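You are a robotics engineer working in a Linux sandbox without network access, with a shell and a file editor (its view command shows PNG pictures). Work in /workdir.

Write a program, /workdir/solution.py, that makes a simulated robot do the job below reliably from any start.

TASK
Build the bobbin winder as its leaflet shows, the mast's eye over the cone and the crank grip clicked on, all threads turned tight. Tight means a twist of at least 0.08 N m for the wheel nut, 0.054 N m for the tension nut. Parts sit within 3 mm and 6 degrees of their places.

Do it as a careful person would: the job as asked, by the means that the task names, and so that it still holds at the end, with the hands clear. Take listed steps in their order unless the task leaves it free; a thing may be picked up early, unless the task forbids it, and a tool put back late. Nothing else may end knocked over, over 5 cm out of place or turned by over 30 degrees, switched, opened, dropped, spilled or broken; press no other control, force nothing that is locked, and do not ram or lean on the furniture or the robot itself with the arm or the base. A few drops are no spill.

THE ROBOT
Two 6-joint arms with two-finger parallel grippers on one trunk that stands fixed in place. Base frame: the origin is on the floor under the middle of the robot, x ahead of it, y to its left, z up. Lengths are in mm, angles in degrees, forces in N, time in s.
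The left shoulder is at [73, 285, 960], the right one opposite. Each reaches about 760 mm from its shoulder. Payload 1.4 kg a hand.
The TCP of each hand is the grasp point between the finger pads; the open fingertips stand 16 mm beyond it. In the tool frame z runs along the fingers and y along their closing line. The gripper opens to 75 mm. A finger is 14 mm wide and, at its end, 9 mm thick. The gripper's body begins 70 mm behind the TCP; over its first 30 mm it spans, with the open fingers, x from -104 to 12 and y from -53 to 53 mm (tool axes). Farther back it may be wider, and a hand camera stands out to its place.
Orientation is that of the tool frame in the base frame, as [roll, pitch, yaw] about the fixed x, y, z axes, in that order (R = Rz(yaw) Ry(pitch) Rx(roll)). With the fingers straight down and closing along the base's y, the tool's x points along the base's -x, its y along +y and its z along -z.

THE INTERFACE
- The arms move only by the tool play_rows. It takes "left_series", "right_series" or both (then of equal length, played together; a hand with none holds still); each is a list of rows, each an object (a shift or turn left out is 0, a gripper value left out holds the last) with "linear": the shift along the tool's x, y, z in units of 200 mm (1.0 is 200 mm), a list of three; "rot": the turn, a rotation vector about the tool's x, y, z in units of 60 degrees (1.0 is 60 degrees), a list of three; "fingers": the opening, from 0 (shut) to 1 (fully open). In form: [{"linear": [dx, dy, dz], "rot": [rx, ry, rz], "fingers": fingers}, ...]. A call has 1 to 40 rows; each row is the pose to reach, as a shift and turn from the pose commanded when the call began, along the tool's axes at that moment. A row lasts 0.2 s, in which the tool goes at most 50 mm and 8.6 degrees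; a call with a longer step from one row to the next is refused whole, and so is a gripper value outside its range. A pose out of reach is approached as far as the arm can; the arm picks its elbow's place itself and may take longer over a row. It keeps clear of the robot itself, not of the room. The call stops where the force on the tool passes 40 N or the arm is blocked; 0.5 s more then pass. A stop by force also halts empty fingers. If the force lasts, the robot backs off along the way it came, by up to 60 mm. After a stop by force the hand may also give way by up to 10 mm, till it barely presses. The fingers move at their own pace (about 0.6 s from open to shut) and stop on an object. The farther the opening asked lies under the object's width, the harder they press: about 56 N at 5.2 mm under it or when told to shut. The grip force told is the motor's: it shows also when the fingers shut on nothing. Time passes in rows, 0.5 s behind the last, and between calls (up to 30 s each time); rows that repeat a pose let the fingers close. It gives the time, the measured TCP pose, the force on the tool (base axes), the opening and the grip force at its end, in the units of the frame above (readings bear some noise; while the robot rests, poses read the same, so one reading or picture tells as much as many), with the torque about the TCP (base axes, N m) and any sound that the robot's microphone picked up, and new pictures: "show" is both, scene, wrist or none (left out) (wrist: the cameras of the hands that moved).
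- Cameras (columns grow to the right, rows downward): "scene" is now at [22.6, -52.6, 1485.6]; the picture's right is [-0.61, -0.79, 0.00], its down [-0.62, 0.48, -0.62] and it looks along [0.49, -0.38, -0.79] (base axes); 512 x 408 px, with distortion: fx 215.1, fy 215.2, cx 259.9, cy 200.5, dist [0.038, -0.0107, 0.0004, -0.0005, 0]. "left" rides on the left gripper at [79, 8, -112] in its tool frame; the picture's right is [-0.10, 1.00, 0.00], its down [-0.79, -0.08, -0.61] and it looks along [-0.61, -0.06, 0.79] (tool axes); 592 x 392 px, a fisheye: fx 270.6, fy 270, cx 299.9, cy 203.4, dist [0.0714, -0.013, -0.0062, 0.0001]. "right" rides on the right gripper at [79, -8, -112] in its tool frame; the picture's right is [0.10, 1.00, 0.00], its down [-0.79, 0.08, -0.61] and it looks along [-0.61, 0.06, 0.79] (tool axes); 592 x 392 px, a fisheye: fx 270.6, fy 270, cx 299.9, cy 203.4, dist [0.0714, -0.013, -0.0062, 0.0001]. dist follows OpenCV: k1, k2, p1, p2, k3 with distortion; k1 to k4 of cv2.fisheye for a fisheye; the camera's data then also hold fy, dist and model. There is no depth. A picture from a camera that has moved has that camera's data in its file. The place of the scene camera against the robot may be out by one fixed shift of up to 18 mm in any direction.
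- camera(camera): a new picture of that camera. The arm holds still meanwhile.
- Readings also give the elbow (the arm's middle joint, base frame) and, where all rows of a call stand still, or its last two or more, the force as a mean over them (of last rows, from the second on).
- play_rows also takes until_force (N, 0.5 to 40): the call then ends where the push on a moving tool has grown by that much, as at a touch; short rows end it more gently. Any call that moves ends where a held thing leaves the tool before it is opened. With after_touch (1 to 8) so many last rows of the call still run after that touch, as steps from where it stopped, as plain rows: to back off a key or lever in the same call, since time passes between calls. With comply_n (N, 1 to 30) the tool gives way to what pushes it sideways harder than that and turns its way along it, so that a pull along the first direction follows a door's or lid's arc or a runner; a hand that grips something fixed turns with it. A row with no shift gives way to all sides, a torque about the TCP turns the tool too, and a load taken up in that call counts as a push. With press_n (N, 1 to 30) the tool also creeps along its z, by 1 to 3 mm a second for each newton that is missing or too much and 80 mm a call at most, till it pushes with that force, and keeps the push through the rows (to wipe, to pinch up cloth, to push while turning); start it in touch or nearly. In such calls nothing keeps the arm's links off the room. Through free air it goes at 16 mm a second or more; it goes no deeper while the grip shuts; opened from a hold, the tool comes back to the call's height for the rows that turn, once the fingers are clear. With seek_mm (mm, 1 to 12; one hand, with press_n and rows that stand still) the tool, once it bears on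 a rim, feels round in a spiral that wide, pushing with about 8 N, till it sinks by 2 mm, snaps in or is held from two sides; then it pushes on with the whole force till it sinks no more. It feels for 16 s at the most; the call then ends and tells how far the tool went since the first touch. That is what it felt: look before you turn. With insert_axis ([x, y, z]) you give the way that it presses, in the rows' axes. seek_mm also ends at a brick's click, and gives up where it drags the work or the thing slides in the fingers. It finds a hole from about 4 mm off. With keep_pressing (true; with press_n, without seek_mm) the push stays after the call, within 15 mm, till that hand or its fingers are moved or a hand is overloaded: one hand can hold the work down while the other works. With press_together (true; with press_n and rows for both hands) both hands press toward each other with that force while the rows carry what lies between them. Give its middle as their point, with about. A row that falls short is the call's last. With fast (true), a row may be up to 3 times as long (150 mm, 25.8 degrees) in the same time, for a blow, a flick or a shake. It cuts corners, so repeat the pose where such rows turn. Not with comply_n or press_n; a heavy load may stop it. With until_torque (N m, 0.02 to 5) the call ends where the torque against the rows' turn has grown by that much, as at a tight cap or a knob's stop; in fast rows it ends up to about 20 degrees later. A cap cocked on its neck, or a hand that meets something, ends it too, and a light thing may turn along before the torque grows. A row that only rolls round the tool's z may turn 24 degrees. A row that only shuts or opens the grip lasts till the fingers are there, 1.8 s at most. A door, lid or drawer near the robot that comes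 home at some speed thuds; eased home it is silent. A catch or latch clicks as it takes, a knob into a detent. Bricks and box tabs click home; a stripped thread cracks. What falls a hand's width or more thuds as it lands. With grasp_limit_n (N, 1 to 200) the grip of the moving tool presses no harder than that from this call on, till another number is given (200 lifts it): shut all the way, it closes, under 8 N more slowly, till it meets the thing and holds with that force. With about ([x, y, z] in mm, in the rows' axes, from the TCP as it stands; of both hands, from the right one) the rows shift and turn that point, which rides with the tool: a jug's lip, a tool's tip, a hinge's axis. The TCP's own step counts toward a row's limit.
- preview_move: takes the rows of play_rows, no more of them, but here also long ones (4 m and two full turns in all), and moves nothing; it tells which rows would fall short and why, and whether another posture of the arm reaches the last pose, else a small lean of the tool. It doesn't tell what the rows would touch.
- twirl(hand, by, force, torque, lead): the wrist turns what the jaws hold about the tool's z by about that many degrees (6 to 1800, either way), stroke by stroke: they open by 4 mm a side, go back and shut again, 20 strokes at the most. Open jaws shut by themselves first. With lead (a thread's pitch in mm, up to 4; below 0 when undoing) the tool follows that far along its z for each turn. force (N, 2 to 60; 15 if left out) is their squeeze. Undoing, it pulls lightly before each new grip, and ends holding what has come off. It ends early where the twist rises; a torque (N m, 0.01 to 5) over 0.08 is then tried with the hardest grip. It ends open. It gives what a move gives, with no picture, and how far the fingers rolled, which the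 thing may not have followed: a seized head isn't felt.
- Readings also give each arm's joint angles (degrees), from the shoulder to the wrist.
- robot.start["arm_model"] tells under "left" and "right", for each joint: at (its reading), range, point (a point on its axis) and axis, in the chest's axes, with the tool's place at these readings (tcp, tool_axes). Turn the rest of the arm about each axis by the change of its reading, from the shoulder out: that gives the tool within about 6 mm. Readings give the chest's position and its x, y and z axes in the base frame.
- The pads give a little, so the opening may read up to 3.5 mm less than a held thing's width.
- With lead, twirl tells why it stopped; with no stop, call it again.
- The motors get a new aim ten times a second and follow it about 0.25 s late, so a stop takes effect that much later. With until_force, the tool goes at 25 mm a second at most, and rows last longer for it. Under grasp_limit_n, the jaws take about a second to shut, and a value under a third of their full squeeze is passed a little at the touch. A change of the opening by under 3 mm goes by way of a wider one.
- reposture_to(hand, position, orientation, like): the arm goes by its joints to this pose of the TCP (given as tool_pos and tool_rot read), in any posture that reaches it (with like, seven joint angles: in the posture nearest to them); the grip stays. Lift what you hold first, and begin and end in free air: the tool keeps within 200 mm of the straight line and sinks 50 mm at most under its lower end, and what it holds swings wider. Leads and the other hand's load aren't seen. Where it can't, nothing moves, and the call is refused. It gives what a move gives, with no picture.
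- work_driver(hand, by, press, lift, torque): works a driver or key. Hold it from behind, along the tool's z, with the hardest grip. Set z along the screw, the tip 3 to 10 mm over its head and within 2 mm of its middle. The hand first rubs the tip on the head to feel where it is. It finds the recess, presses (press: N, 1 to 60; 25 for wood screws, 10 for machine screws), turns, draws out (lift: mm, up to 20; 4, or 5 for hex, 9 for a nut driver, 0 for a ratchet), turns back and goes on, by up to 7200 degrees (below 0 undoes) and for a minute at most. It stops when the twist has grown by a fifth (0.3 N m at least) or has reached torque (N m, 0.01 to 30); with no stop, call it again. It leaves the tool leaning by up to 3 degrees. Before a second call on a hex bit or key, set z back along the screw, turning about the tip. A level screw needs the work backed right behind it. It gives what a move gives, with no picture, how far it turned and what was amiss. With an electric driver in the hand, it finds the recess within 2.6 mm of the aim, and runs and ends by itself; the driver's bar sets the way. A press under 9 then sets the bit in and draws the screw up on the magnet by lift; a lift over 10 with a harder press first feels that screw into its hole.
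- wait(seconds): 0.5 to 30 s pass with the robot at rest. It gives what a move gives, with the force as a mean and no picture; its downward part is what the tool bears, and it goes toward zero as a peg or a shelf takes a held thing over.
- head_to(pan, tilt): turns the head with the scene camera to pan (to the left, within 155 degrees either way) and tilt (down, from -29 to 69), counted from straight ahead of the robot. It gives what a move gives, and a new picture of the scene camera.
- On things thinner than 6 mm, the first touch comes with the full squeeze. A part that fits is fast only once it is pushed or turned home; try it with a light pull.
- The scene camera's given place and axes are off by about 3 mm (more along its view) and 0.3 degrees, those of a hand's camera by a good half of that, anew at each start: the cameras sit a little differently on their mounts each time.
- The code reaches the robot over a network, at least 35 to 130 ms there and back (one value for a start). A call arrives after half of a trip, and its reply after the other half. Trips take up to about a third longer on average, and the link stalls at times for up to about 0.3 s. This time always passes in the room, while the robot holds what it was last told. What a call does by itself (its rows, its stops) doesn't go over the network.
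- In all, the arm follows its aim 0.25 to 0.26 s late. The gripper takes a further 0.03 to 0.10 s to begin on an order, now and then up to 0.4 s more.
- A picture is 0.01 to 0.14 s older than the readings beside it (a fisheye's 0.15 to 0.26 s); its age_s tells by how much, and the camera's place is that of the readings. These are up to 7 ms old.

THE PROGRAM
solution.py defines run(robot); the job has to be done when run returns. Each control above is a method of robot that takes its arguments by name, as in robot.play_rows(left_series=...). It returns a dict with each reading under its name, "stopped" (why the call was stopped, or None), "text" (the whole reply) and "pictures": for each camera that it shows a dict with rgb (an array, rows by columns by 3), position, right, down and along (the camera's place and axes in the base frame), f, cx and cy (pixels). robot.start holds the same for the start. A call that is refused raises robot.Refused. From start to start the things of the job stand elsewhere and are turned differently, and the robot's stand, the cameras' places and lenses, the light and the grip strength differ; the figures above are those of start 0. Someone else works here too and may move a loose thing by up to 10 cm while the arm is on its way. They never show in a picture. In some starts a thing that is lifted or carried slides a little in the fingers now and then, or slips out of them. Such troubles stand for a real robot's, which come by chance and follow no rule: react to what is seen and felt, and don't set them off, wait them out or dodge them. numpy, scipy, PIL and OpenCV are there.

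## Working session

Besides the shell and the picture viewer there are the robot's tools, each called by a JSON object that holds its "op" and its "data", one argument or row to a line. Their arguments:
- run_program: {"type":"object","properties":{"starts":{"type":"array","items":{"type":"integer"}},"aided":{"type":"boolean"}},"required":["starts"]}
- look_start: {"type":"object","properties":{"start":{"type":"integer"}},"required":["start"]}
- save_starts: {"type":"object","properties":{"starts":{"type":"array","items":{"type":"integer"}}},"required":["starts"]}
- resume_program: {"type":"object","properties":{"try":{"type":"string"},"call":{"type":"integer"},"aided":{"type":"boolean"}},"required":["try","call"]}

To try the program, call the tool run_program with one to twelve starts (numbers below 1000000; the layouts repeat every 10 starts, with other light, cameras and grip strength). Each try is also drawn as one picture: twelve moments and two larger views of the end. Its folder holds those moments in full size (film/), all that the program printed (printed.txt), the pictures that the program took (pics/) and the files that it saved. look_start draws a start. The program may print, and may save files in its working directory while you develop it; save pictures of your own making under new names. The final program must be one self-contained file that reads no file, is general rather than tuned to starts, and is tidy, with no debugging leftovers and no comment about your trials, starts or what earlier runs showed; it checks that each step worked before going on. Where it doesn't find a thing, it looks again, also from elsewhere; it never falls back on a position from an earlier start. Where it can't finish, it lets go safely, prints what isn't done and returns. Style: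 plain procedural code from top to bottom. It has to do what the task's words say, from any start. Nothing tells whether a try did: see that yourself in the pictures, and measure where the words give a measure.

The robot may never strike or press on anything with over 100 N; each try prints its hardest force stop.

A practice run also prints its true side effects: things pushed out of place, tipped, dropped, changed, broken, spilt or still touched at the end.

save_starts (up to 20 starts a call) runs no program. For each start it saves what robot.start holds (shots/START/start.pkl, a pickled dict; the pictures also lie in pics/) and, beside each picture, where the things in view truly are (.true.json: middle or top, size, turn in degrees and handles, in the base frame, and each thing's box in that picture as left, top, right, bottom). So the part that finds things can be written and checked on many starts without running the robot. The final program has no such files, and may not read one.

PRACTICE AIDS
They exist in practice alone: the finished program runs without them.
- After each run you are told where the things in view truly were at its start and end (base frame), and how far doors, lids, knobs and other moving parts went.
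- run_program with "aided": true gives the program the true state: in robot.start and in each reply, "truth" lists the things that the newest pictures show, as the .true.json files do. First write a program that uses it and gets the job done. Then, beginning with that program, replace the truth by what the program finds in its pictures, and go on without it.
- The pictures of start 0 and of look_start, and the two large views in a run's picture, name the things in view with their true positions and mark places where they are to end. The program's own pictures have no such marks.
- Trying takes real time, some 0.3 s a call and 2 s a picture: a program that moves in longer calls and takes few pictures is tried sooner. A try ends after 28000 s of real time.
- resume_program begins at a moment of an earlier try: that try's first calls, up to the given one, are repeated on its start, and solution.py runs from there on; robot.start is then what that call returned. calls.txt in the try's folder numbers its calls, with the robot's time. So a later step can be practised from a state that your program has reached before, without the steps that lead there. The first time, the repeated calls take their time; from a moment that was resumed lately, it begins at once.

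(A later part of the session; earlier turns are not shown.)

```bash
cd /workdir; sed -n 318,462p src/h_handle.py; cat src/b_kit.py
```

```text
    part.T = shift(*0.85 * plan.way) @ part.T
    relax(hand)
    back_away(hand)


def fetch(part, step):
    """Takes the part in a grasp that suits its step. What hinders is laid aside; the part itself is dragged or laid elsewhere if need be."""
    for moves in range(6):
        goal = goal_of(step, part)
        if part.seat is None:
            nearest = cheapest(rate_carrying(part, part.T, goal) if part.T is not None else [])
            inspect(part, [nearest.hand] if nearest.cost < HOPELESS else HANDS)
        else:
            suppose(part, part.T, 2, 0.5, 1)
        hinders = hindrance(part)
        if hinders:
            inspect(hinders)
            detour = plan_detour(hinders, None)
            if detour.cost < HOPELESS:
                move_aside(hinders, detour)
                continue
        plan = cheapest(rate_carrying(part, part.T, goal))
        awkward = plan.cost > 40 and part.seat is None
        pull = plan_drag(part) if awkward and part.kind not in TALL and part.T[2, 3] < TABLE + 10 else cheapest([])
        if pull.cost < HOPELESS and pull.cost + taking_cost(part, shift(*pull.way) @ part.T) + 15 + 15 * moves < taking_cost(part, part.T):
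            drag(part, pull)
            continue
        detour = plan_detour(part, goal) if awkward else cheapest([])
        if detour.cost + 10 + 8 * moves < plan.cost:
            move_aside(part, detour)
        elif plan.cost < HOPELESS:
            pick(plan.hand, part, plan.grasp, part.seat is None or part.kind == "mast")
            return plan.hand
        elif pull.cost < HOPELESS:
            drag(part, pull)
        else:
            break
    raise Trouble(f"no hand can bring the {part.kind} to its place")


# ------------------------------------------------------------------ fitting a part on

def plan_work(hand, part, step):
    """Chooses how the held part is turned on its way in, differently at each attempt, and how far a nut is turned in a stroke."""
    goal = goal_of(step, part)
    costs = rate_putting(hand, part, inv(part.in_hand)[None], goal)[0]
    best = np.argmin((with_stroke(costs) if step.twist else costs) + job.rng.uniform(0, 6 * job.attempt * (part.kind != "mast"), len(costs)))
    if costs[best] > HOPELESS:
        raise Trouble(f"the {part.kind} can't be brought to its place in this grasp")
    stroke = 10.0 * max(np.argmin(np.r_[costs[best - np.arange(1, 17)] < costs[best] + 25, False]), 4) if step.twist else 0.0
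    T = where(part) if part.seat is not None and not step.twist else goal.poses[best]
    return Record(hand=hand, part=part, step=step, yaw=yaw_on_base(T), stroke=stroke, offset=np.eye(4), error=np.zeros(3),
                  watched=False, correction=np.zeros(6), mouth=mouth_of(step), seat=step.rest - step.mouth, clear={"crank grip": 20.0, "seat": 34.0}.get(step.kind, 14.0))


def yaw_on_base(T):
    return heading((inv(job.base.T) @ T)[:3, 0])


def mouth_of(step):
    return pose(job.base.T[:3, :3], apply(first(step.host).T, (*step.at, step.mouth)))


def rest_of(step):
    return mouth_of(step) @ shift(0, 0, step.rest - step.mouth)


def foot_of(work):
    """The place of the held part's foot, from the mouth."""
    return apply(inv(work.mouth) @ where(work.part) @ turn("z", -work.yaw), work.error)


def tool_over(work, place, turned=0.0):
    """The tool's pose with the held part's foot at this place, and turned clockwise by so many degrees."""
    return work.mouth @ pose(place=place) @ turn("z", -turned) @ shift(*-work.error) @ turn("z", work.yaw) @ inv(work.part.in_hand)


def watch(work):
    """Brings the other hand to where its camera best shows the held mast's distance and turn; tells whether it got there."""
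    hand, T = other(work.hand), where(work.part)
    tools = viewpoints(hand, apply(work.mouth, 60 * UP), (200, 240, 290, 350, 420, 500), False, 120)
    if not len(tools):
        return False
    eyes, cost = (tools @ mount(hand))[:, :3, 3], (joints_for(hand, tools)[:, 5] / 130) ** 2
    slabs = obstacles(room=False) + ball_slabs(*arm_balls(work.hand, joints_for(work.hand, tool(work.hand)), hand_balls(4)))
    ray, sweep = unit(T[:3, 3] - (tool(work.hand) @ mount(work.hand))[:3, 3]), unit(T[:3, :3] @ np.cross(UP, (*MAST_EYE, 0)))
    for points, way, weight in (([(0, 0, -12), (0, 0, 10), (0, 0, 35)], ray, 1), ([(*MAST_EYE * k, MAST_TOP) for k in (0.7, 1)], sweep, 0.5)):
        points = apply(T, points)
        free = np.mean([np.clip(sight_gaps(eyes, point, slabs) / 8 + 0.5, 0, 1) for point in points], 0)
        cost += weight * norm(eyes - points[0], axis=1) / 300 / (free * norm(np.cross(unit(eyes - points[0]), way), axis=1) ** 2 + 0.2)
    try:
        go(hand, tools[np.argmin(cost)], 75)
    except Trouble:
        return False
    return True


def fit_along(view, shape, T, moves, cover):
    """Fits a shape that may lie off T by up to three times each of two moves."""
    shares = np.stack(np.meshgrid(*[np.linspace(-3, 3, 31)] * 2), -1).reshape(-1, 2)
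    scores = outline_strength(view, shape, T, T @ motion(shares @ moves), cover) * np.exp(-np.sum(shares ** 2, 1) / 40)
    return fit_edges(view, lambda at: visible_edges(view, shape, at, cover), T @ motion(shares[np.argmax(scores)] @ moves),
                     moves.T @ moves + 0.7 ** 2 * np.eye(6), (3, 3, 2, 2), T)


def sight_from_side(work):
    """Corrects what the holding hand's camera leaves open about the mast: its foot's distance, and its turn about the stem."""
    view, mast, held = look(other(work.hand)), work.part, inv(work.offset) @ tool(work.hand)
    base, T = sight_base(view, 20, keep=False), held @ mast.in_hand
    view.T = job.base.T @ inv(base.T) @ view.T
    ray, swing = unit((inv(T) @ held @ mount(work.hand))[:3, 3]), step_of(inv(mast.in_hand) @ turn("y", 1.5) @ mast.in_hand)
    cover = others(mast, T[:3, 3]) + [solid([(r, -r), (r, r)], at=held @ shift(x, y, z)) for x, y, z, r in hand_balls(4)]
    for piece, move, told in ((mast.shape[:2], (0, 0, 0, *2.5 * ray), (1, 1, 0, 1, 1, 1)), (mast.shape[2:], (0, 0, 8, 0, 0, 0), (0, 0, 1, 0, 0, 0))):
        found = fit_along(view, piece, T, np.array([move, swing]), cover)
        trust = base.good * (found.count > 25) * np.clip((found.score - 0.45) / 0.2, 0, 0.7)
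        work.correction += trust * np.array(told) * (step_of(inv(T) @ found.T) - work.correction)
    mast.in_hand = mast.in_hand @ motion(work.correction)


def measure(work, touching=False):
    """Corrects the mouth, and the part's pose in the hand, by a new picture; gives the foot's place."""
    view = look(work.hand)
    work.offset, missing = anchor(view, not touching, work.offset)
    above = foot_of(work)[2] > work.clear - 8
    if missing and above:
        raise Trouble("the base isn't where it was")
    if above and work.part.kind == "crank grip":
        sight_crank(view, 40)
    if above and work.part.kind == "seat":
        sight_rod(view)
    sight_held(view, work.part, touching)
    if work.watched:
        sight_from_side(work)
    work.mouth = work.offset @ mouth_of(work.step)
    return foot_of(work)


def bear_down(work, newtons):
    push_down(work.hand, work.part.in_hand[:3, 3], newtons)


def rub(work, middle, radius, newtons=2.5):
    """Presses the part down and rubs its foot to and fro through this middle, in all directions."""
    beat = np.arange(1, 40)[:, None] * np.pi / 3
    angle = beat / 13 + job.rng.uniform(0, np.pi)

# ------------------------------------------------------------------ the kit

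# Places on the winder's base, in its own frame.
PLATE = 20.0
AXLE, PIN, POST, HOLE, SOCKET = (52.0, 0.0), (108.2, 0.0), (-25.0, -25.0), (-95.0, -5.0), (-40.0, 33.0)
AXLE_TOP, PIN_TOP, POST_TOP, COLLAR_TOP, SOCKET_TOP = 57.0, 33.0, 64.2, 31.8, 30.0
CRANK, CRANK_TOP = (32.0, 0.0), 23.1       # the crank pin, on the wheel
MAST_FOOT, MAST_TOP, MAST_EYE = 44.0, 155.5, np.subtract(HOLE, SOCKET)
STAND = 13.0        # the height of the board's stands


def ring(radius, height, bore):
    return [solid([(radius, 0.7), (radius, height)], bore)]


SHAPES = {
    "base": [solid([(12.4, 2.4), (12.4, PLATE)], half=(117.6, 37.6)),
             solid([(4.65, PLATE - 0.02), (4.65, PLATE + 0.02)], 4.6, shift(*HOLE, 0)),
             solid([(8, PLATE), (8, COLLAR_TOP), (2.8, COLLAR_TOP), (2.8, POST_TOP - 0.6), (2.2, POST_TOP)], at=shift(*POST, 0)),
             solid([(4, PLATE), (4, 51), (3, 51), (3, AXLE_TOP - 0.6), (2.4, AXLE_TOP)], at=shift(*AXLE, 0)),
             solid([(2.9, PLATE), (2.9, PIN_TOP)], at=shift(*PIN, 0)),
             solid([(2, PLATE), (2, SOCKET_TOP)], at=shift(*SOCKET, 0), half=(6.7, 6.7)),
             solid([(0.2, SOCKET_TOP - 0.02), (0.2, SOCKET_TOP + 0.02)], 0.1, shift(*SOCKET, 0), half=(4.4, 4.4))],
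    "board": [solid([(0.1, 0.5), (0.1, 6)], half=(90, 25))] + [box((x - 6, -6, 6), (x + 6, 6, STAND)) for x in (-60, 0, 60)],
    "block": [solid([(0.1, 0.5), (0.1, 22)], half=(46, 22))],
    "washer": ring(10.7, 5, 4.5),
    "wheel": [solid([(41.7, 1), (41.7, 9.9), (12.9, 9.9), (12.9, 26)], 4.2),
              solid([(2.45, 9.9), (2.45, CRANK_TOP)], at=shift(*CRANK, 0))],
    "wheel nut": ring(10.9, 11, 3.3),
    "crank grip": [solid([(5.9, 0.4), (5.9, 12), (8.3, 21.9), (8.4, 29.8), (4.9, 34)])],
    "spindle": [solid([(12.5, 0), (12.5, 2.5), (8.9, 2.5), (8.9, 22.4), (2.7, 22.4), (2.7, 37)])],
    "tyre": ring(13.5, 9, 9.5),
    "bobbin": [solid([(10.1, 0.7), (10.1, 1.4), (4.5, 1.4), (4.5, 11.3), (10.1, 11.3), (10.1, 12)], 3.1)],
    "disc": [solid([(6, 0), (13.2, 2.8), (13.2, 3.7), (6, 5)], 3.1)],
    "spring": ring(5.4, 16, 4.0),
    "tension nut": ring(8.7, 10, 3.5),
    "rod": [solid([(4.4, 0), (4.4, 13), (3, 13), (3, 85)])],
    "seat": [solid([(22.9, 0.6), (22.9, 3.1), (11.3, 3.1), (9.5, 28)], 3.2)],
    "cone": [solid([(20.1, 0), (18.3, 5.5), (17.45, 30), (15.2, 60), (13.5, 83.7), (12.35, 86.2), (12.35, 95)], 8.2)],
    "mast": [box((-4, -4, 0), (4, 4, MAST_FOOT)), bar((0, 0, MAST_FOOT), (0, 0, MAST_TOP), 2),
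             bar((0, 0, MAST_TOP), (*0.9 * MAST_EYE, MAST_TOP), 2), solid([(7, -1.6), (7, 1.6)], 3.8, shift(*MAST_EYE, MAST_TOP))],
}

# The cone's orange thread, and the white collar that hides some of it.
WINDING = [solid([(17.95, 5.85), (17.35, 30), (15, 60), (13.3, 83.7), (12.25, 86.2)]), solid([(12.25, 86), (12.25, 95)], shows=False)]

# Colours, as logarithms: how much lighter (0 for any lightness), redder and yellower than the table.
WOOD, BRASS, STEEL, BLACK = (0, 0.29, 0.37), (0, 0.25, 0.84), (0.25, 0, 0), (-0.65, 0, 0)
LOOKS = {"board": WOOD, "block": WOOD, "washer": BRASS, "wheel": (0, 1.02, 0.07), "wheel nut": BLACK, "crank grip": WOOD,
         "spindle": STEEL, "tyre": BLACK, "bobbin": (0, -0.26, -0.12), "disc": (0.4, 0.02, 0.01), "spring": STEEL,
         "tension nut": BRASS, "rod": (0, 0.05, 0.03), "seat": (0.4, 0.01, 0.05), "cone": (0, 0.62, 0.81), "mast": (0, 0, 0)}


WEIGHTS = {"wheel": 0.6, "spindle": 0.5, "mast": 0.35, "rod": 0.2, "cone": 0.25}      # N; the other parts weigh little


def placed(shape, T):
    return [Record(**{**vars(s), "T": T @ s.T}) for s in shape]


def step(kind, host, at, mouth, rest, top=None, twist=0.0):
    """A step of the leaflet: on its host, the part enters at the height mouth and comes to rest; top is the host's highest point there."""
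    return Record(kind=kind, host=host, at=at, mouth=mouth, rest=rest, top=top or mouth, twist=twist)


STEPS = [step("washer", "base", AXLE, AXLE_TOP, PLATE),
         step("wheel", "base", AXLE, AXLE_TOP, 25.0),
         step("wheel nut", "base", AXLE, AXLE_TOP, 51.0, twist=0.08),
         step("crank grip", "wheel", CRANK, CRANK_TOP, 10.0),
         step("spindle", "base", PIN, PIN_TOP, PLATE),
         step("tyre", "spindle", (0, 0), 22.4, 4.0, top=37.0),
         step("bobbin", "spindle", (0, 0), 37.0, 22.4),
         step("disc", "base", POST, POST_TOP, 32.0),
         step("disc", "base", POST, POST_TOP, 37.0),
         step("spring", "base", POST, POST_TOP, 42.0),
         step("tension nut", "base", POST, POST_TOP, 58.0, twist=0.054),
         step("rod", "base", HOLE, PLATE, 6.0),
         step("seat", "rod", (0, 0), 85.0, 14.0),
         step("cone", "rod", (0, 0), 85.0, 18.0),
         step("mast", "base", SOCKET, SOCKET_TOP, 6.0)]
```

```bash
cd /workdir; cat src/c_arm.py
```

```text
# ------------------------------------------------------------------ the arms

# Joints, in degrees: azimuth, shoulder, elbow, wrist pitch, wrist yaw and roll.
JOINT_LOW = np.array([-120, -80, 28, -84, -83, -113.0])
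JOINT_HIGH = np.array([120, 110, 160, 84, 83, 113.0])
UPPER_ARM, FOREARM, FOREARM_CRANK, WRIST = 264.0, 252.24, 13.76, 74.0
FLANGE_TO_TCP = shift(-44, 0, -166.3) @ turn("y", 180)
SAG = np.array([0, 0.25, -0.14, 0.3, 1.1, 0])       # degrees per 100 mm of the hand's lever

# An arm's faults: offsets of its six joints, the turn and shift of its camera, the lean of its foot.
USUAL_FAULT = np.array([0, -1.7, 1.5, -1.4, 0, 0, 0, 0, 0, 0, 0, 0, 0, -0.5])
FAULT_SPREAD = np.array([0.9, 1.2, 0.9, 1.5, 1.8, 2.2, 0.25, 0.25, 0.25, 1.6, 1.6, 2.2, 0.8, 1.0])
AS_READ = np.zeros(14)


def other(hand):
    return HANDS[hand == "left"]


def shoulder(hand):
    return np.array([60.0, 300.0 if hand == "left" else -300.0, 960.0])


def root(hand, fault):
    fault = job.arms[hand].fault if fault is None else fault
    return shift(*shoulder(hand)) @ turn("x", fault[..., 12]) @ turn("y", fault[..., 13])


def links(hand, q, fault=None):
    """The frames of the six joints and, last, of the tool."""
    q = np.moveaxis(np.asarray(q, float), -1, 0)
    frames = [root(hand, fault) @ turn("z", q[0])]
    for offset, axis, angle in (((20, 0, 0), "y", q[1]), ((0, 0, UPPER_ARM), "y", q[2] - 90),
                                ((245, 0, 60), "y", q[3] - 90), ((0, 0, -WRIST), "x", q[4]), ((0, 0, 0), "z", q[5])):
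        frames.append(frames[-1] @ shift(*offset) @ turn(axis, angle))
    return frames + [frames[-1] @ FLANGE_TO_TCP]


def tool_at(hand, q, fault=None):
    return links(hand, q, fault)[-1]


def joints_for(hand, T, fault=None):
    """The angles of the links that put the tool at T, or stretch toward it."""
    flange = inv(root(hand, fault)) @ T @ inv(FLANGE_TO_TCP)
    centre = flange[..., :3, 3]
    azimuth = heading(centre)
    M = turn("z", -azimuth) @ flange
    pitch = np.arctan2(M[..., 0, 2], M[..., 2, 2])
    out = np.hypot(centre[..., 0], centre[..., 1]) + WRIST * np.sin(pitch) - 20
    high = centre[..., 2] + WRIST * np.cos(pitch)
    bend = np.arccos(np.clip((out ** 2 + high ** 2 - UPPER_ARM ** 2 - FOREARM ** 2) / (2 * UPPER_ARM * FOREARM), -1, 1))
    upper = np.degrees(np.arctan2(out, high) - np.arctan2(FOREARM * np.sin(bend), UPPER_ARM + FOREARM * np.cos(bend)))
    elbow = np.degrees(bend) + FOREARM_CRANK
    return np.stack([azimuth, upper, elbow, np.degrees(pitch) - upper - elbow + 180,
                     -np.degrees(np.arcsin(np.clip(M[..., 1, 2], -1, 1))), heading(M[..., 1, 1::-1])], -1)


def jacobian(hand, q, point):
    """How far a point of the tool moves for one degree of each joint (6 x 3)."""
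    frames = links(hand, q)
    place = (frames[-1] @ np.r_[point, 1])[..., :3]
    return np.radians(np.stack([np.cross(F[..., :3, axis], place - F[..., :3, 3])
                                for F, axis in zip(frames, (2, 1, 1, 1, 0, 2))], -2))


def levers(hand, q):
    """The lever of the hand's weight about each joint, in units of 100 mm."""
    return -np.degrees(jacobian(hand, q, (-44, 0, -130))[..., 2]) / 100


def bend(hand, q, play=0.0, fault=None):
    """How far the links truly lie from the joint readings."""
    fault = job.arms[hand].fault if fault is None else fault
    return fault[..., :6] + SAG * levers(hand, q) + np.r_[play, 0, 0, 0, 0, 0]


def tool(hand):
    """Where the tool truly is."""
    arm = job.arms[hand]
    return tool_at(hand, arm.q + bend(hand, arm.q, arm.play))


def room_in_joints(hand, q):
    """Degrees from these true joints to the nearest limit; negative where the pose is out of reach. A stretched elbow gains little."""
    q = q - job.arms[hand].fault[:6]
    return np.minimum((q - JOINT_LOW) * (1, 1, 0.4, 1, 1, 1), JOINT_HIGH - q).min(-1)


def within_reach(q):
    """The nearest joints inside their limits; the shoulder and the wrist make up for an elbow that can't stretch so far."""
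    stretch = np.maximum(JOINT_LOW[2] + 0.5 - q[..., 2:3], 0)
    return np.clip(q + stretch * (0, -0.5, 1, -0.5, 0, 0), JOINT_LOW + 0.3, JOINT_HIGH - 0.3)


def pointing(yaw, tilt):
    """The tool's orientation with the fingers down, tilted forward toward the direction yaw."""
    return turn("z", yaw) @ turn("y", 180 - np.asarray(tilt))


# ------------------------------------------------------------------ keeping clear

# Balls that fill the hand: x, y, z and radius in the tool frame; a finger's y counts from its pad.
FINGER_BALLS = np.array([(x, r, z, r) for z, r, xs in (
    (11.5, 4.5, (2.5, -2.5)), (5, 4.5, (2.5, -2.5)), (-1, 4.5, (2.5, -6, -14, -22, -30.5)), (-10, 4.5, (2.5, -8, -19, -30)),
    (-21, 7.5, (0.5, -15, -31, -46.5)), (-43, 11, (-2, -25, -48, -72)), (-58, 13, (-3, -31, -60, -88))) for x in xs])
FINGER_STEPS = [(-34, 3), (-52, -15), (-80, -35), (-97, -48)]      # x and z of the corners that stand out behind a fingertip
HAND_BALLS = np.array([(x, y, -86, 18) for x in (-89, -61, -33, -4) for y in (-38, -13, 13, 38)]
                      + [(-44, 0, -122, 48), (-44, 0, -166, 45), (25, 0, -130, 12), (55, 0, -126, 14), (87, 0, -120, 26)])


def part_balls(shape):
    balls = []
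    for s in shape:
        z = np.linspace(s.z[0], s.z[-1], int((s.z[-1] - s.z[0]) / 8) + 2)
        r = np.interp(z, s.z, s.r) + s.half.max()
        for height, radius in zip(z, r):
            angles = np.radians(np.arange(0, 360, 30 if radius > 15 else 90 if radius > 6 else 360))
            ball = min(radius, 6)
            rim = (radius - ball) * np.column_stack([np.cos(angles), np.sin(angles), 0 * angles]) + height * UP
            balls.append(np.column_stack([apply(s.T, rim), np.full(len(rim), ball)]))
    return np.vstack(balls)


def hand_balls(width, load=None):
    """The balls of a hand at this opening, with a load (shape, pose in the hand) if given."""
    finger = FINGER_BALLS + [0, width / 2, 0, 0]
    balls = [finger, finger * [1, -1, 1, 1], HAND_BALLS]
    return np.vstack(balls + ([part_balls(placed(*load))] if load else []))


def arm_balls(hand, q, in_hand):
    """Middles (pose, ball, 3) and radii of the balls that fill an arm at these true joints."""
    frames = links(hand, q)
    elbow, wrist = frames[2][..., None, :3, 3], frames[3][..., None, :3, 3]
    forearm = elbow + np.linspace(0, 1, 6)[:, None] * (wrist - elbow)
    motor = apply(frames[3], [(50, 0, -WRIST)])
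    return (np.concatenate([apply(frames[-1], in_hand[:, :3]), forearm, motor], -2),
            np.r_[in_hand[:, 3], np.full(6, 55), 48])


def load_of(hand):
    part = job.arms[hand].holds
    return (part.shape, part.in_hand) if part else None


def slabs_of(solids):
    """Rounded slabs (inverse pose, half sides, corner radius, half height, padding) that fill these padded solids."""
    return [(inv(s.T @ shift(0, 0, (s.z[i] + s.z[i + 1]) / 2)), s.half, max(s.r[i:i + 2]), (s.z[i + 1] - s.z[i]) / 2, pad)
            for s, pad in solids for i in range(len(s.z) - 1) if s.z[i + 1] - s.z[i] > 0.5]


def ball_slabs(middles, radii):
    return [(shift(*-middle), np.zeros(2), 0, 0, radius) for middle, radius in zip(middles, radii)]


def obstacles(hand=None, skip=(), room=True, parked=False):
    """The slabs of the room, the things that aren't held or skipped and, given a hand, the other arm."""
    solids = job.room + job.unknown if room else []
    for thing in job.things:
        if thing.T is not None and not any(thing is t for t in list(skip) + [arm.holds for arm in job.arms.values()]):
            solids += [(s, 0.0) for s in placed(thing.shape, thing.T)]
    slabs = slabs_of(solids)
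    if hand:
        hand = other(hand)
        middles, radii = arm_balls(hand, joints_for(hand, parking(hand) if parked else tool(hand)), hand_balls(75, load_of(hand)))
        slabs += ball_slabs(middles, radii + np.where(radii > 15, 12, 3))
    return slabs


def clearance(middles, radii, slabs, enough=40.0):
    """For each pose and each slab, the least gap between the pose's balls and that slab, up to enough."""
    flat, count = middles.reshape(-1, 3), len(radii)
    gaps, radii = np.full((len(slabs), len(flat) // count), enough), np.resize(radii, len(flat))
    low, high = (flat - radii[:, None]).min(0) - enough, (flat + radii[:, None]).max(0) + enough
    for least, (back, half, corner, tall, pad) in zip(gaps, slabs):
        centre = -back[:3, 3] @ back[:3, :3]
        extent = abs(back[:3, :3].T) @ np.r_[half + corner, tall] + pad
        if np.any(centre - extent > high) or np.any(centre + extent < low):
            continue
        near = np.flatnonzero(abs(flat[:, 2] - centre[2]) < extent[2] + radii + enough)
        local = abs(apply(back, flat[near]))
        side = local[:, :2] - half
        out = np.hypot(*np.maximum(side, 0).T) + np.minimum(np.maximum(*side.T), 0) - corner
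        over = local[:, 2] - tall
        gap = np.hypot(np.maximum(out, 0), np.maximum(over, 0)) + np.minimum(np.maximum(out, over), 0)
        np.minimum.at(least, near // count, gap - pad - radii[near])
    return gaps.T.reshape(middles.shape[:-2] + (len(slabs),))


def gaps_at(hand, tools, width, slabs, load=None):
    """The arm's gaps to the slabs at each of these tool poses; -99 where it can't reach."""
    q = joints_for(hand, tools)
    reached = room_in_joints(hand, q) > 0
    gaps = np.full(reached.shape + (len(slabs),), -99.0)
    if reached.any():
        gaps[reached] = clearance(*arm_balls(hand, q[reached], hand_balls(width, load)), slabs)
    return gaps


def find_path(hand, goal, width):
    """True joints from here to goal, through as few free points as it takes, or None."""
    start, slabs = joints_for(hand, tool(hand)), obstacles(hand)
    balls = hand_balls(max(width, job.arms[hand].width), load_of(hand))
    ends, radii = arm_balls(hand, np.array([start, goal]), balls)
    end_gaps = clearance(ends, radii, slabs)

    def free(a, b, margin):
        middles, _ = arm_balls(hand, np.linspace(a, b, int(abs(b - a).max() / 1.5) + 2), balls)
        away = norm(middles[:, None, 0] - ends[:, 0], axis=-1)[..., None]
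        return np.all(clearance(middles, radii, slabs) > np.minimum((end_gaps + margin / 180 * away).min(1) - 2, margin))

    if free(start, goal, 22):
        return [start, goal]
    for count, margin, raised in ((1, 22, False), (2, 22, True), (2, 22, False), (2, 12, True), (2, 12, False), (3, 8, False)):
        share = np.sort(job.rng.uniform(0, 1, (150, count, 1)), 1)
        scatter = job.rng.uniform(0.3, 1.6, (150, 1, 1)) * job.rng.normal([0, -12, 3, 0, 0, 0], [7, 10, 12, 14, 7, 12], (150, count, 6))
        ways = start + share * (goal - start) + scatter
        if raised:
            ways = joints_for(hand, pose(place=job.rng.normal([-15, 0, 90], [35, 35, 40], (150, 2, 3))) @ tool_at(hand, [start, goal]))
        ways = np.clip(ways, JOINT_LOW + 5, JOINT_HIGH - 5)
        ways = ways[clearance(*arm_balls(hand, ways, balls), slabs).min((1, 2)) > margin]
        paths = sorted(([start, *way, goal] for way in ways), key=lambda p: norm(np.diff(p, axis=0), axis=1).sum())
        for path in paths[:40]:
            if all(free(a, b, margin) for a, b in zip(path, path[1:])):
                return path
    return None


# ------------------------------------------------------------------ moving

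FRICTION = np.array([0.23, 0.36, 0.28, 0.22, 0.22, 0.2])       # degrees by which a link trails its aim
DROOP = np.array([0, 0, -0.1, 0, 0, 0])
STIFFNESS = np.array([1.4, 1.4, 1.4, 0.175, 0.175, 0.175])      # N m per degree
BACKLASH = 0.11


class Trouble(Exception):
    """A step did not go as planned."""


class OutOfSight(Trouble):
    """No hand's camera can be brought over a place."""


def reading(reply, hand):
    return pose(Rotation.from_euler("xyz", reply[hand + "_tool_rot"], degrees=True).as_matrix(), reply[hand + "_tool_pos"])


def note_aim(hand, T):
    """Notes that the robot's commanded pose has become T."""
    arm = job.arms[hand]
    arm.aim, arm.goal, arm.led, arm.way = T, tool(hand), arm.q, np.zeros(6)


def note_readings(reply):
    for hand, arm in job.arms.items():
        q = joints_for(hand, reading(reply, hand), AS_READ)
        if arm.q is not None:
            arm.play = np.clip(arm.play - (q - arm.q)[0], -BACKLASH, BACKLASH)
        arm.q, arm.width = q, reply[hand + "_grip_width"]
        if arm.aim is None or reply.get("stopped"):
            note_aim(hand, reading(reply, hand))
    job.heard += [line for line in reply["text"].splitlines() if line.startswith("heard")]
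    job.reply = reply
    return reply


def call(control, **arguments):
    try:
        return note_readings(getattr(job.robot, control)(**arguments))
    except job.robot.Refused as refusal:
        raise Trouble(f"{control} was refused: {refusal}") from refusal


def take_over(hand):
    """Commands the pose that the arm has reached. Rows count from the commanded pose, and a stop leaves that only roughly known."""
    reply = job.reply
    try:
        call("reposture_to", hand=hand, position=reply[hand + "_tool_pos"], orientation=reply[hand + "_tool_rot"],
             like=reply[hand + "_joint angles"])
    except Trouble:
        return
    note_aim(hand, reading(reply, hand))


def play(hand, aims, width=None, **options):
    """Plays one row for each set of joint aims; steps that are too long for a row are split."""
    arm, poses = job.arms[hand], []
    for T in tool_at(hand, within_reach(np.array(aims)), AS_READ):
        last = poses[-1] if poses else arm.aim
        step = step_of(inv(last) @ T)
        count = int(max(norm(step[:3]) / 8, norm(step[3:]) / 46)) + 1
        poses += [last @ motion(step * (i + 1) / count) for i in range(count)]
    for first in range(0, len(poses), 40):
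        steps = step_of(inv(arm.aim) @ np.array(poses[first:first + 40]))
        rows = [{"linear": (s[3:] / 200).tolist(), "rot": (s[:3] / 60).tolist()} for s in steps]
        if width is not None:
            for row in rows:
                row["fingers"] = float(np.clip(width / 75, 0, 1))
        arm.aim = poses[first:first + 40][-1]
        reply = call("play_rows", **{hand + "_series": rows}, **options)
        if "out of reach" in reply["text"] and not reply["stopped"]:
            note_aim(hand, reading(reply, hand))
            take_over(hand)
            reply = {**reply, "stopped": "a pose was out of reach"}
        if reply["stopped"]:
            break
    return reply


def yielding(hand, q, point, forces):
    """The degrees by which the joints give way to a force on a point of the tool."""
    return np.sum(np.degrees(jacobian(hand, q, point)) * forces[..., None, :], -1) / 1000 / STIFFNESS


def force_through(hand, true, width=None, **options):
    """Aims at these joints in turn, ahead of their friction, whatever the tool meets; it presses about 0.5 N per mm."""
    arm, aims = job.arms[hand], []
    carried = yielding(hand, true, arm.holds.in_hand[:3, 3], WEIGHTS.get(arm.holds.kind, 0.05) * UP) if arm.holds else 0 * true
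    for q, extra in zip(true - bend(hand, true - bend(hand, true)), carried):
        arm.way, arm.led = np.clip(arm.way + (q - arm.led) / 0.06, -1, 1), q
        aims.append(q + extra + DROOP + FRICTION * arm.way)
    arm.goal = tool_at(hand, true[-1])
    return play(hand, [*aims, aims[-1]], width, **options)


def follow(hand, true, width=None):
    """Leads the links through these angles in free air."""
    arm = job.arms[hand]
    reply = force_through(hand, true, width)
    if reply["stopped"]:
        raise Trouble(f"the {hand} arm was stopped: {reply['stopped']}")
    if norm((tool(hand) - arm.goal)[:3, 3]) > 22:
        take_over(hand)
        raise Trouble(f"something holds the {hand} arm back")


def line(hand, start, end, step):
    """Joints along the straight way between two tool poses, about step mm apart."""
    turning, moving = step_of(inv(start) @ end)[:3], end[:3, 3] - start[:3, 3]
    count = int(max(norm(moving) / step, norm(turning) / (0.25 * step + 1))) + 1
    share = np.arange(1, count + 1)[:, None] / count
    true = joints_for(hand, pose(place=share * moving) @ start @ motion(share * np.r_[turning, 0, 0, 0]))
    if not np.all(room_in_joints(hand, true) > -2.5):
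        raise Trouble(f"the {hand} arm can't reach that far")
    return true


def slide(hand, T, step=12.0, width=None):
    follow(hand, line(hand, tool(hand), T, step), width)


def way_down(hand, T, rise):
    """Joints that come straight down to T from rise mm above it, after each has taken up its friction."""
    true = joints_for(hand, shift(0, 0, np.linspace(rise, 0, int(rise / 1.5) + 2)) @ T)
    swerve = np.maximum(0.4 - abs(true[2] - true[0]), 0) * np.sign(true[-1] - true[0] + 0.01)
    true[:2] -= [swerve, swerve / 2]
    return np.vstack([line(hand, tool(hand), shift(0, 0, rise - 1) @ T, 8), true[:1], true])


def arrive(hand, T, within=1.3):
    aim = T
    for _ in range(3):
        follow(hand, way_down(hand, aim, 6))
        miss = (T - tool(hand))[:3, 3]
        if norm(miss) < within:
            return
        aim = shift(*np.clip(0.8 * miss, -1.5, 1.5)) @ aim


def press(hand, T, step=2.5):
    return force_through(hand, line(hand, job.arms[hand].goal, T, step))


def loaded(hand, tools, point, forces):
    """Joints to aim at, so that a point of the tool pushes with these forces when the tool is at these poses."""
    q = joints_for(hand, tools)
    return q + yielding(hand, q, point, forces)


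def push_down(hand, point, newtons):
    return force_through(hand, loaded(hand, tool(hand), point, -newtons * np.minimum(np.linspace(0.15, 1.3, 9), 1)[:, None] * UP))


def land(hand, T, point, newtons):
    """Comes down on the pose T, in which this point of the tool should touch something, and presses straight down."""
    near = way_down(hand, shift(0, 0, 1.5) @ T, 4)
    force_through(hand, np.vstack([near, near[[-1, -1]], loaded(hand, T, point, -newtons * np.array([0.3, 0.6, 1, 1, 1])[:, None] * UP)]))


def relax(hand):
    """Stops pressing."""
    arm = job.arms[hand]
    arm.goal, arm.led, arm.way = tool(hand), arm.q, np.zeros(6)
    play(hand, [arm.q + DROOP] * 2)


def go(hand, T, width=None):
    """Takes the tool to T on a free way."""
    take_over(hand)
    goal = joints_for(hand, T)
    path = find_path(hand, goal, width or 0) if room_in_joints(hand, goal) > -1.5 else None
    if path is None:
        raise Trouble(f"no free way for the {hand} arm")
    rows = []
    for a, b in zip(path, path[1:]):
        tools = tool_at(hand, np.linspace(a, b, 9))
        steps = step_of(inv(tools[:-1]) @ tools[1:])
        count = int(max(norm(steps[:, :3], axis=1).sum() / 5.5, norm(steps[:, 3:], axis=1).sum() / 26)) + 2
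        share = np.arange(1, count + 1) / count
        rows.append(a + (share - 0.09 * np.sin(2 * np.pi * share))[:, None] * (b - a))
    follow(hand, np.vstack(rows), width)


def grip(hand, width, force=200.0):
    """Sets the opening; the arm holds still."""
    rows = [{"fingers": float(np.clip(width / 75, 0, 1))}] * 2
    return call("play_rows", **{hand + "_series": rows}, grasp_limit_n=float(force))


def has_hold(hand):
    return job.arms[hand].width > 0.7


def parking(hand):
    return shift(*shoulder(hand) + [170, 0, 50]) @ pointing(0, 12)


def is_parked(hand):
    return norm(tool(hand)[:3, 3] - parking(hand)[:3, 3]) < 25


def park(hand):
    if not is_parked(hand):
        go(hand, parking(hand))


def travel(hand, T, width=None):
    """Takes the tool to T, once the other hand is out of the way."""
    park(other(hand))
    go(hand, T, width)
```

```bash
cd /workdir; cat dev/hook.py; cat dev/aid.py; cat dev/x_drag.py; cat dev/t27.py; cat dev/t30.py; ls runs | tail -60
```

```text
# ---- dev only
import pickle as _pk, time as _time, sys as _sys, traceback as _tb, os as _os
np.set_printoptions(precision=2,suppress=True,linewidth=200)
class _Proxy:
    def __init__(s,robot): s.r=robot; s.start=robot.start; s.Refused=robot.Refused; s.n=0; s.f=open('calls.pkl','wb'); s.truth={}; s.note('start',{},robot.start); s.last=robot.start
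    def note(s,name,k,r):
        if r.get('truth'): s.newest=r['truth']
        for t in r.get('truth',[]):
            key=t['name']
            if key=='tension disc':
                ds=[k_ for k_ in s.truth if k_.startswith(key)]; near=[k_ for k_ in ds if norm(np.subtract(s.truth[k_]['centre'],t['centre']))<5]
                key=near[0] if near else key+str(len(ds))
            s.truth[key]=t
        rr=dict(r); rr['pictures']={c:{a:b for a,b in p.items() if a!='rgb'} for c,p in r.get('pictures',{}).items()}
        _pk.dump(('call',s.n,name,k,rr),s.f); s.f.flush(); s.last=r if 'clock' in r else s.last
    def __getattr__(s,name):
        def f(**k):
            s.n+=1; r=getattr(s.r,name)(**k); s.note(name,k,r); return r
        return f
def log(*a):
    t=' '.join(str(round(float(x),2)) if isinstance(x,(float,np.floating)) else str(x) for x in a)
    with open('log.txt','a') as f: f.write(f'[{job.robot.n} {job.robot.last["clock"]:.0f}] {t}\n')
def save(*a): _pk.dump(a,job.robot.f); job.robot.f.flush()
_view_of=view_of
def view_of(picture,hand=None):
    v=_view_of(picture,hand); v.n=job.robot.n; save('view',v.n,{k:x for k,x in vars(v).items() if k not in('rgb','open','slopes','maps','tints')},{h:(a.fault,a.mount) for h,a in job.arms.items()}); return v
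_fit=fit
def fit(view,shape,T,spread,search=0.,cover=(),guesses=(np.eye(4),)):
    f=_fit(view,shape,T,spread,search,cover,guesses); name=[k for k,x in SHAPES.items() if x is shape]; f.name=name
    if _sys._getframe(1).f_code.co_name not in _QUIET: save('fit',view.n,name[0] if name else shape,T,f.T,f.score,f.count,view.T,list(cover))
    return f
_QUIET=set()
def checkpoint(tag):
    log('CHECKPOINT',tag); st={k:v for k,v in vars(job).items() if k not in('robot','fa')}
    _pk.dump((st,job.robot.truth),open(f'ckpt_{job.robot.n}.pkl','wb'))
def restore(robot,path):
    st,truth=_pk.load(open(path,'rb')); vars(job).clear(); vars(job).update(st); job.robot=robot; robot.truth=truth; robot.n=int(path.split('_')[-1][:-4]); robot.newest=[]
    for t in job.things:
        if t.kind in SHAPES and not getattr(t,'own_shape',False): t.shape=SHAPES[t.kind]
_run=globals().get('run')
def run(robot):
    p=_Proxy(robot); job.robot=p; t0=_time.process_time()
    try: (globals().get('main') or _run)(p)
    except Exception: log(_tb.format_exc()); print(_tb.format_exc()[-400:])
    log('END cpu',_time.process_time()-t0)
def sounds(): return [l for l in job.robot.last['text'].split(chr(10)) if not l.startswith(('left','right','chest','head','clock'))]
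def resume(robot,run,n):
    restore(robot,_glob.glob(f'/workdir/runs/{run}_*/ckpt_{n}.pkl')[0]); r=robot.wait(seconds=0.5); was={h:a.q for h,a in job.arms.items()}; note_readings(r)
    for h in HANDS:
        if abs(was[h]-job.arms[h].q).max()>0.3: log('resume differs',h,job.arms[h].q-was[h]); take_over(h)
import glob as _glob
NAMES={'washer':'thrust washer','wheel':'drive wheel','wheel nut':'wheel nut','crank grip':'crank grip','spindle':'winder spindle','tyre':'rubber tyre','bobbin':'plastic bobbin','disc':'tension disc0','disc2':'tension disc1','spring':'tension spring','tension nut':'tension nut','rod':'cone rod','seat':'cone seat','cone':'winding cone'}
def true_base():
    b=job.robot.truth.get('winder base'); return b and shift(*b['centre'][:2],TABLE)@turn('z',b['yaw'])
def true_of(part,origin=None):
    if true_base() is None or where(part) is None: return None
    n=NAMES.get(part.kind,'thread mast').rstrip('0'); off=true_base()@inv(job.base.T); p=apply(off,where(part)[:3,3])
    ts=[t for t in job.robot.newest if t['name']==n]
    if not ts: return None
    t=min(ts,key=lambda t:norm(np.array(t['centre'])-p)); c=apply(inv(true_base()),t['centre'])
    c=c-[0,0,t['size'][2]/2] if part.kind!='mast' else c-(inv(job.base.T)@where(part))[:3,:3]@[-29,-20.5,79]
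    return np.r_[c-(0 if origin is None else origin),t['tilt']].round(1)
def inb(T): return (inv(job.base.T)@T)[:3,3]
def tl(T): return int(round((180-lean(T))*np.sign(-T[2,0])))
def wrapf(name,after=None,before=None):
    f=globals()[name]
    def g(*a,**k):
        if before: before(*a,**k)
        r=f(*a,**k)
        if after: after(r,*a,**k)
        return r
    globals()[name]=g
def caller(n=3): return _sys._getframe(n).f_code.co_name
def _m(r,w,touching=False):
    part=w.part
    log('  touch' if touching else '  near',r.round(1),'true',true_of(part,inb(mouth_of(w.step))),'slip',step_of(inv(part.grasped)@part.in_hand)[3:].round(1),'sc',job.hs,job.bs,*(['SLID',part.slid] if part.slid else []))
wrapf('measure',_m)
wrapf('sight_held',lambda r,*a,**k:setattr(job,'hs',round(r.score,2)))
wrapf('sight_base',lambda r,*a,**k:setattr(job,'bs',round(r.score,2)))
wrapf('pick',lambda r,hand,part,G,lift=True:log(' picked w',job.arms[hand].width,'sc',getattr(job,'hs',0),'slip',step_of(inv(part.grasped)@part.in_hand).round(1),'err',true_of(part,inb(where(part))),*(['SLID',part.slid] if part.slid else [])),lambda hand,part,G,lift=True:log(' pick',part.kind,hand,'tilt',tl(part.T@G),'at',G[:3,3].round(0)))
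def _ft(r,view,thing,search=0.):
    if caller(3)=='approach' or caller(4)=='inspect': log('  see',thing.kind,'pick' if caller(3)=='approach' else 'insp',r.score,r.colour,(r.T-thing.T)[:3,3].round(1))
wrapf('fit_thing',_ft)
wrapf('find',lambda r,views,th,*a:log(' find',th.kind,r,len(views),true_of(th,inb(th.T)) if r else ''))
wrapf('inspect_mast',lambda r,m,h:log(' inspect mast',r,true_of(m,inb(m.T))))
wrapf('find_again',None,lambda th:log(' FIND AGAIN',th.kind))
wrapf('lay_down',lambda r,hand,part,T:log(' laid',part.kind,T[:3,3].round(0),'err',true_of(part,inb(T))))
wrapf('is_seated',lambda r,part,step,views:log(' seated',r,len(views),'seen',None if part.T is None else (inb(part.T)-inb(mouth_of(step))-[0,0,step.rest-step.mouth]).round(1),'true',true_of(part,inb(mouth_of(step))+[0,0,step.rest-step.mouth])))
wrapf('lower_cone',lambda r,w:log('  cone lowered',r))
wrapf('sight_rod',lambda r,v:log('   rod top',(inb(first('rod').T@shift(0,0,85))-[*HOLE,91]).round(1),'true',true_of(first('rod'),np.array([*HOLE,6]))))
_call0=call
def call(control,**k):
    try: return _call0(control,**k)
    except Trouble as t: log('  REFUSED',t); raise
def _tk0(hand): job.tk=(job.arms[hand].q,job.robot.last['clock'])
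def _tk1(r,hand):
    d=job.arms[hand].q-job.tk[0]
    if abs(d).max()>0.35: log('  takeover moved',d.round(1),job.robot.last['clock']-job.tk[1])
wrapf('take_over',_tk1,_tk0)
wrapf('plan_work',lambda w,*a:log(' work yaw',w.yaw,'stroke',w.stroke,'tilt',tl(tool_over(w,UP))))
wrapf('sight_crank',lambda r,v,a:log('   crank',r,heading(first('wheel').seat[:3,0])))
wrapf('eye_is_over_cone',lambda r,m:log(' eye',r,heading(m.seat[:3,0])))
wrapf('has_entered',lambda r,w:log('  in?',r,foot_of(w).round(1)))
wrapf('rub',lambda r,w,m,rad,*a:log('  rub',np.round(m[:2],1),rad,foot_of(w).round(1)))
wrapf('lower',lambda r,w:log('  lowered',r))
wrapf('catches',lambda r,w,m:log('  catches',r))
wrapf('withdraw',None,lambda w:log('  withdraw'))
wrapf('bear_down',lambda r,w,n:log('  push',n,foot_of(w).round(1)))
def _o(r,w,place,to,*a,**k):
    if to>0: log('  stroke',round(turned_by(w)),'M',r[w.hand+'_moment'][2],'w',job.arms[w.hand].width,'z',foot_of(w)[2],'STOP' if r['stopped'] else '')
wrapf('swing',_o)
def _c(r,control,**k):
    s=[l for l in sounds() if l.strip() and 'picture' not in l]
    if r.get('stopped') and 'until_torque' not in k or any(w in r['text'] for w in ('click','thud','crack','heard','sound')): log('  TEXT',r.get('stopped'),s)
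wrapf('call',_c)
def _sr(views):
    for h in HANDS: log(h,job.arms[h].fault.round(1),sum(s.hand==h and s.site is not None for s in job.sightings))
    if true_base() is not None: log('base off',step_of(inv(true_base())@job.base.T),'wall',job.wall)
wrapf('survey_room',_sr)
wrapf('find_parts',lambda r,v:checkpoint('survey'))
wrapf('fit_on',lambda r,part,step:log('RESULT',step.kind,r,'cpu',int(_time.process_time())),lambda part,step:log('STEP',step.kind,job.attempt))
wrapf('do_step',lambda r,step:checkpoint(step.kind))
_print=print
def print(*a): log('PRINT',*a); _print(*a)
_QUIET|={'<listcomp>'}
_fit2=fit
def _sv(r,view,part,touching=False): save('fit',view.n,part.kind,r.T,r.T,r.score,r.count,view.T,[])
wrapf('sight_held',_sv)
wrapf('drag',None,lambda part,p:log(' DRAG',part.kind,p.hand,round(p.cost),p.way.round(0),'lean',round(180-lean(p.tool)),'from',part.T[:3,3].round(0),'spot',apply(inv(part.T),p.spot).round(0)))
wrapf('plan_detour',lambda p,part,goal:log(' detour',part.kind,round(min(p.cost,999))))
wrapf('rate_turning',lambda c,*a:log(' turning',c.round(0)))
def _tm():
    t=[t for t in job.robot.newest if t['name']=='thread mast']; b=job.robot.truth.get('winder base')
    return (wrap(t[0]['yaw']-b['yaw']),t[0]['tilt']) if t and b else None
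def _s0(w): job.ih=w.part.in_hand; job.ev=dict(in_hand=w.part.in_hand,held=inv(w.offset)@tool(w.hand),hand=w.hand,base=job.base.T,things=[(t.kind,t.T) for t in job.things if t is not w.part])
def _s1(r,w):
    a,b=job.fa[-2:]; T=job.ev['held']@w.part.in_hand; save('side',a.view.n,job.ev,T,a.score,a.view.T)
    log('   side foot',a.score,a.count,'arm',b.score,b.count,'base',job.bs,'corr',w.correction.round(1),'yaw',round(yaw_on_base(T)),round(lean(T)),'true',_tm())
wrapf('fit_along',lambda r,*a:setattr(job,'fa',getattr(job,'fa',[])[-1:]+[r]))
wrapf('sight_from_side',_s1,_s0)
wrapf('watch',lambda r,w:log('  watch',r,round(norm((tool(other(w.hand))@mount(other(w.hand))-w.mouth)[:3,3]))))
def main(robot):
    wake(robot); get_ready()
    for kind in KINDS:
        part=first(kind)
        for k in range(1):
          try:
            inspect(part); p=plan_drag(part); log('DRAG',kind,p.hand,p.cost,p.way,'lean',180-lean(p.tool),joints_for(p.hand,p.tool),part.T[:3,3])
            if p.cost<300:
                drag(part,p); inspect(part); log('  now',part.T[:3,3])
          except Trouble as t: log('TROUBLE',t); recover()
    for st in STEPS[11:]: do_step(st)
KINDS=('mast','tyre','tension nut','wheel nut','bobbin')
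exec(open('/workdir/dev/common.py').read())
import re
def ck(run,tag):
    txt=open(run+'/log.txt').read(); n=re.findall(r'\[(\d+) \d+\] CHECKPOINT '+tag+'\n',txt)[-1]
    st,truth=pickle.load(open(f'{run}/ckpt_{n}.pkl','rb')); vars(job).update(st)
    job.unknown=[]
    for t in job.things: t.shape=SHAPES[t.kind]
def show(tag,mast,skip=()):
    out=[]
    for hand in HANDS:
        g,c=rate_taking(hand,mast,mast.T,skip)
        if len(c):
            T=tools_for(mast,mast.T,g[0]); out.append(f'{hand} {c[0]:.0f} at {g[0][:3,3].round(0)} lean {180-lean(T):.0f} q {joints_for(hand,T).round(0)}')
    p=plan_drag(mast)
    print('  ',tag,' | '.join(out),'| drag',round(min(p.cost,9999)),p.hand,apply(inv(mast.T),p.spot).round(0),p.way.round(0))
if __name__=='__main__':
  for r in sys.argv[1:]:
    run=sorted(glob.glob(f'/workdir/runs/{r}*'))[-1]; print(r)
    for tag in ('survey','tension nut','rod','cone'):
        try: ck(run,tag)
        except IndexError: continue
        job.attempt=0; set_room(job.bench,job.leaflet,job.wall,7.0); mast=first('mast')
        if tag=='survey': print('  foot',mast.T[:3,3].round(0),'bend',apply(mast.T,(0,0,MAST_TOP)).round(0),'eye',apply(mast.T,(*MAST_EYE,MAST_TOP)).round(0),'block',first('block').T[:3,3].round(0),'rod',first('rod').T[:3,3].round(0))
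        show(tag,mast)
        if tag=='survey': show(' no rod',mast,[first('rod')])
__name__='x'; exec(open('/workdir/dev/t27.py').read())
run,L=load('038_start171'); ck(run,'tyre'); job.attempt=1; set_room(job.bench,job.leaflet,job.wall,6.0)
b=first('bobbin'); f=max([e for e in L if e[0]=='fit' and 383<=e[1]<=403 and isinstance(e[2],str) and e[2]=='bobbin'],key=lambda e:e[5]); b.T=f[4]; print(b.T[:3,3],f[5])
res=[]
spot=apply(b.T,(0,0,12))
yaw,tilt,roll=(a.ravel() for a in np.meshgrid(range(0,360,10),[0,15,30,40,45,50,55,60],range(-180,180,15)))
for hand in HANDS:
    turns=pointing(yaw,tilt)@turn('z',roll); corners=apply(turns,[(x,y,16) for x in (7,-7) for y in (5,-5)]); w=np.exp(corners[...,2:].min(1,keepdims=True)-corners[...,2:])
    tools=pose(place=spot-(w*corners).sum(1)/w.sum(1))@turns; c=rate_tools(hand,tools,0,10,obstacles(hand,[b],parked=True))
    for k in np.argsort(c)[:6]: print(hand,round(min(c[k],1e5)),yaw[k],tilt[k],roll[k],joints_for(hand,tools[k]).round(0))
HOPELESS=1e5
for hand in HANDS:
    g,c=rate_taking(hand,b,b.T); print(hand,c[:3])
031_start127
031_start128
031_start129
032_start133
033_start120
033_start122
033_start124
033_start125
033_start126
033_start129
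034_start130
034_start132
034_start134
034_start136
034_start139
034_start146
035_start150
035_start151
035_start152
035_start153
035_start154
035_start155
035_start156
035_start157
035_start158
035_start159
036_start160
036_start161
036_start162
036_start163
036_start164
036_start165
036_start166
036_start167
036_start168
036_start169
037_start170
037_start171
037_start172
037_start173
037_start174
037_start175
037_start176
037_start177
037_start178
037_start179
037_start186
037_start187
038_start170
038_start171
038_start173
038_start175
038_start190
038_start191
038_start192
038_start194
038_start196
038_start197
038_start198
038_start199
```

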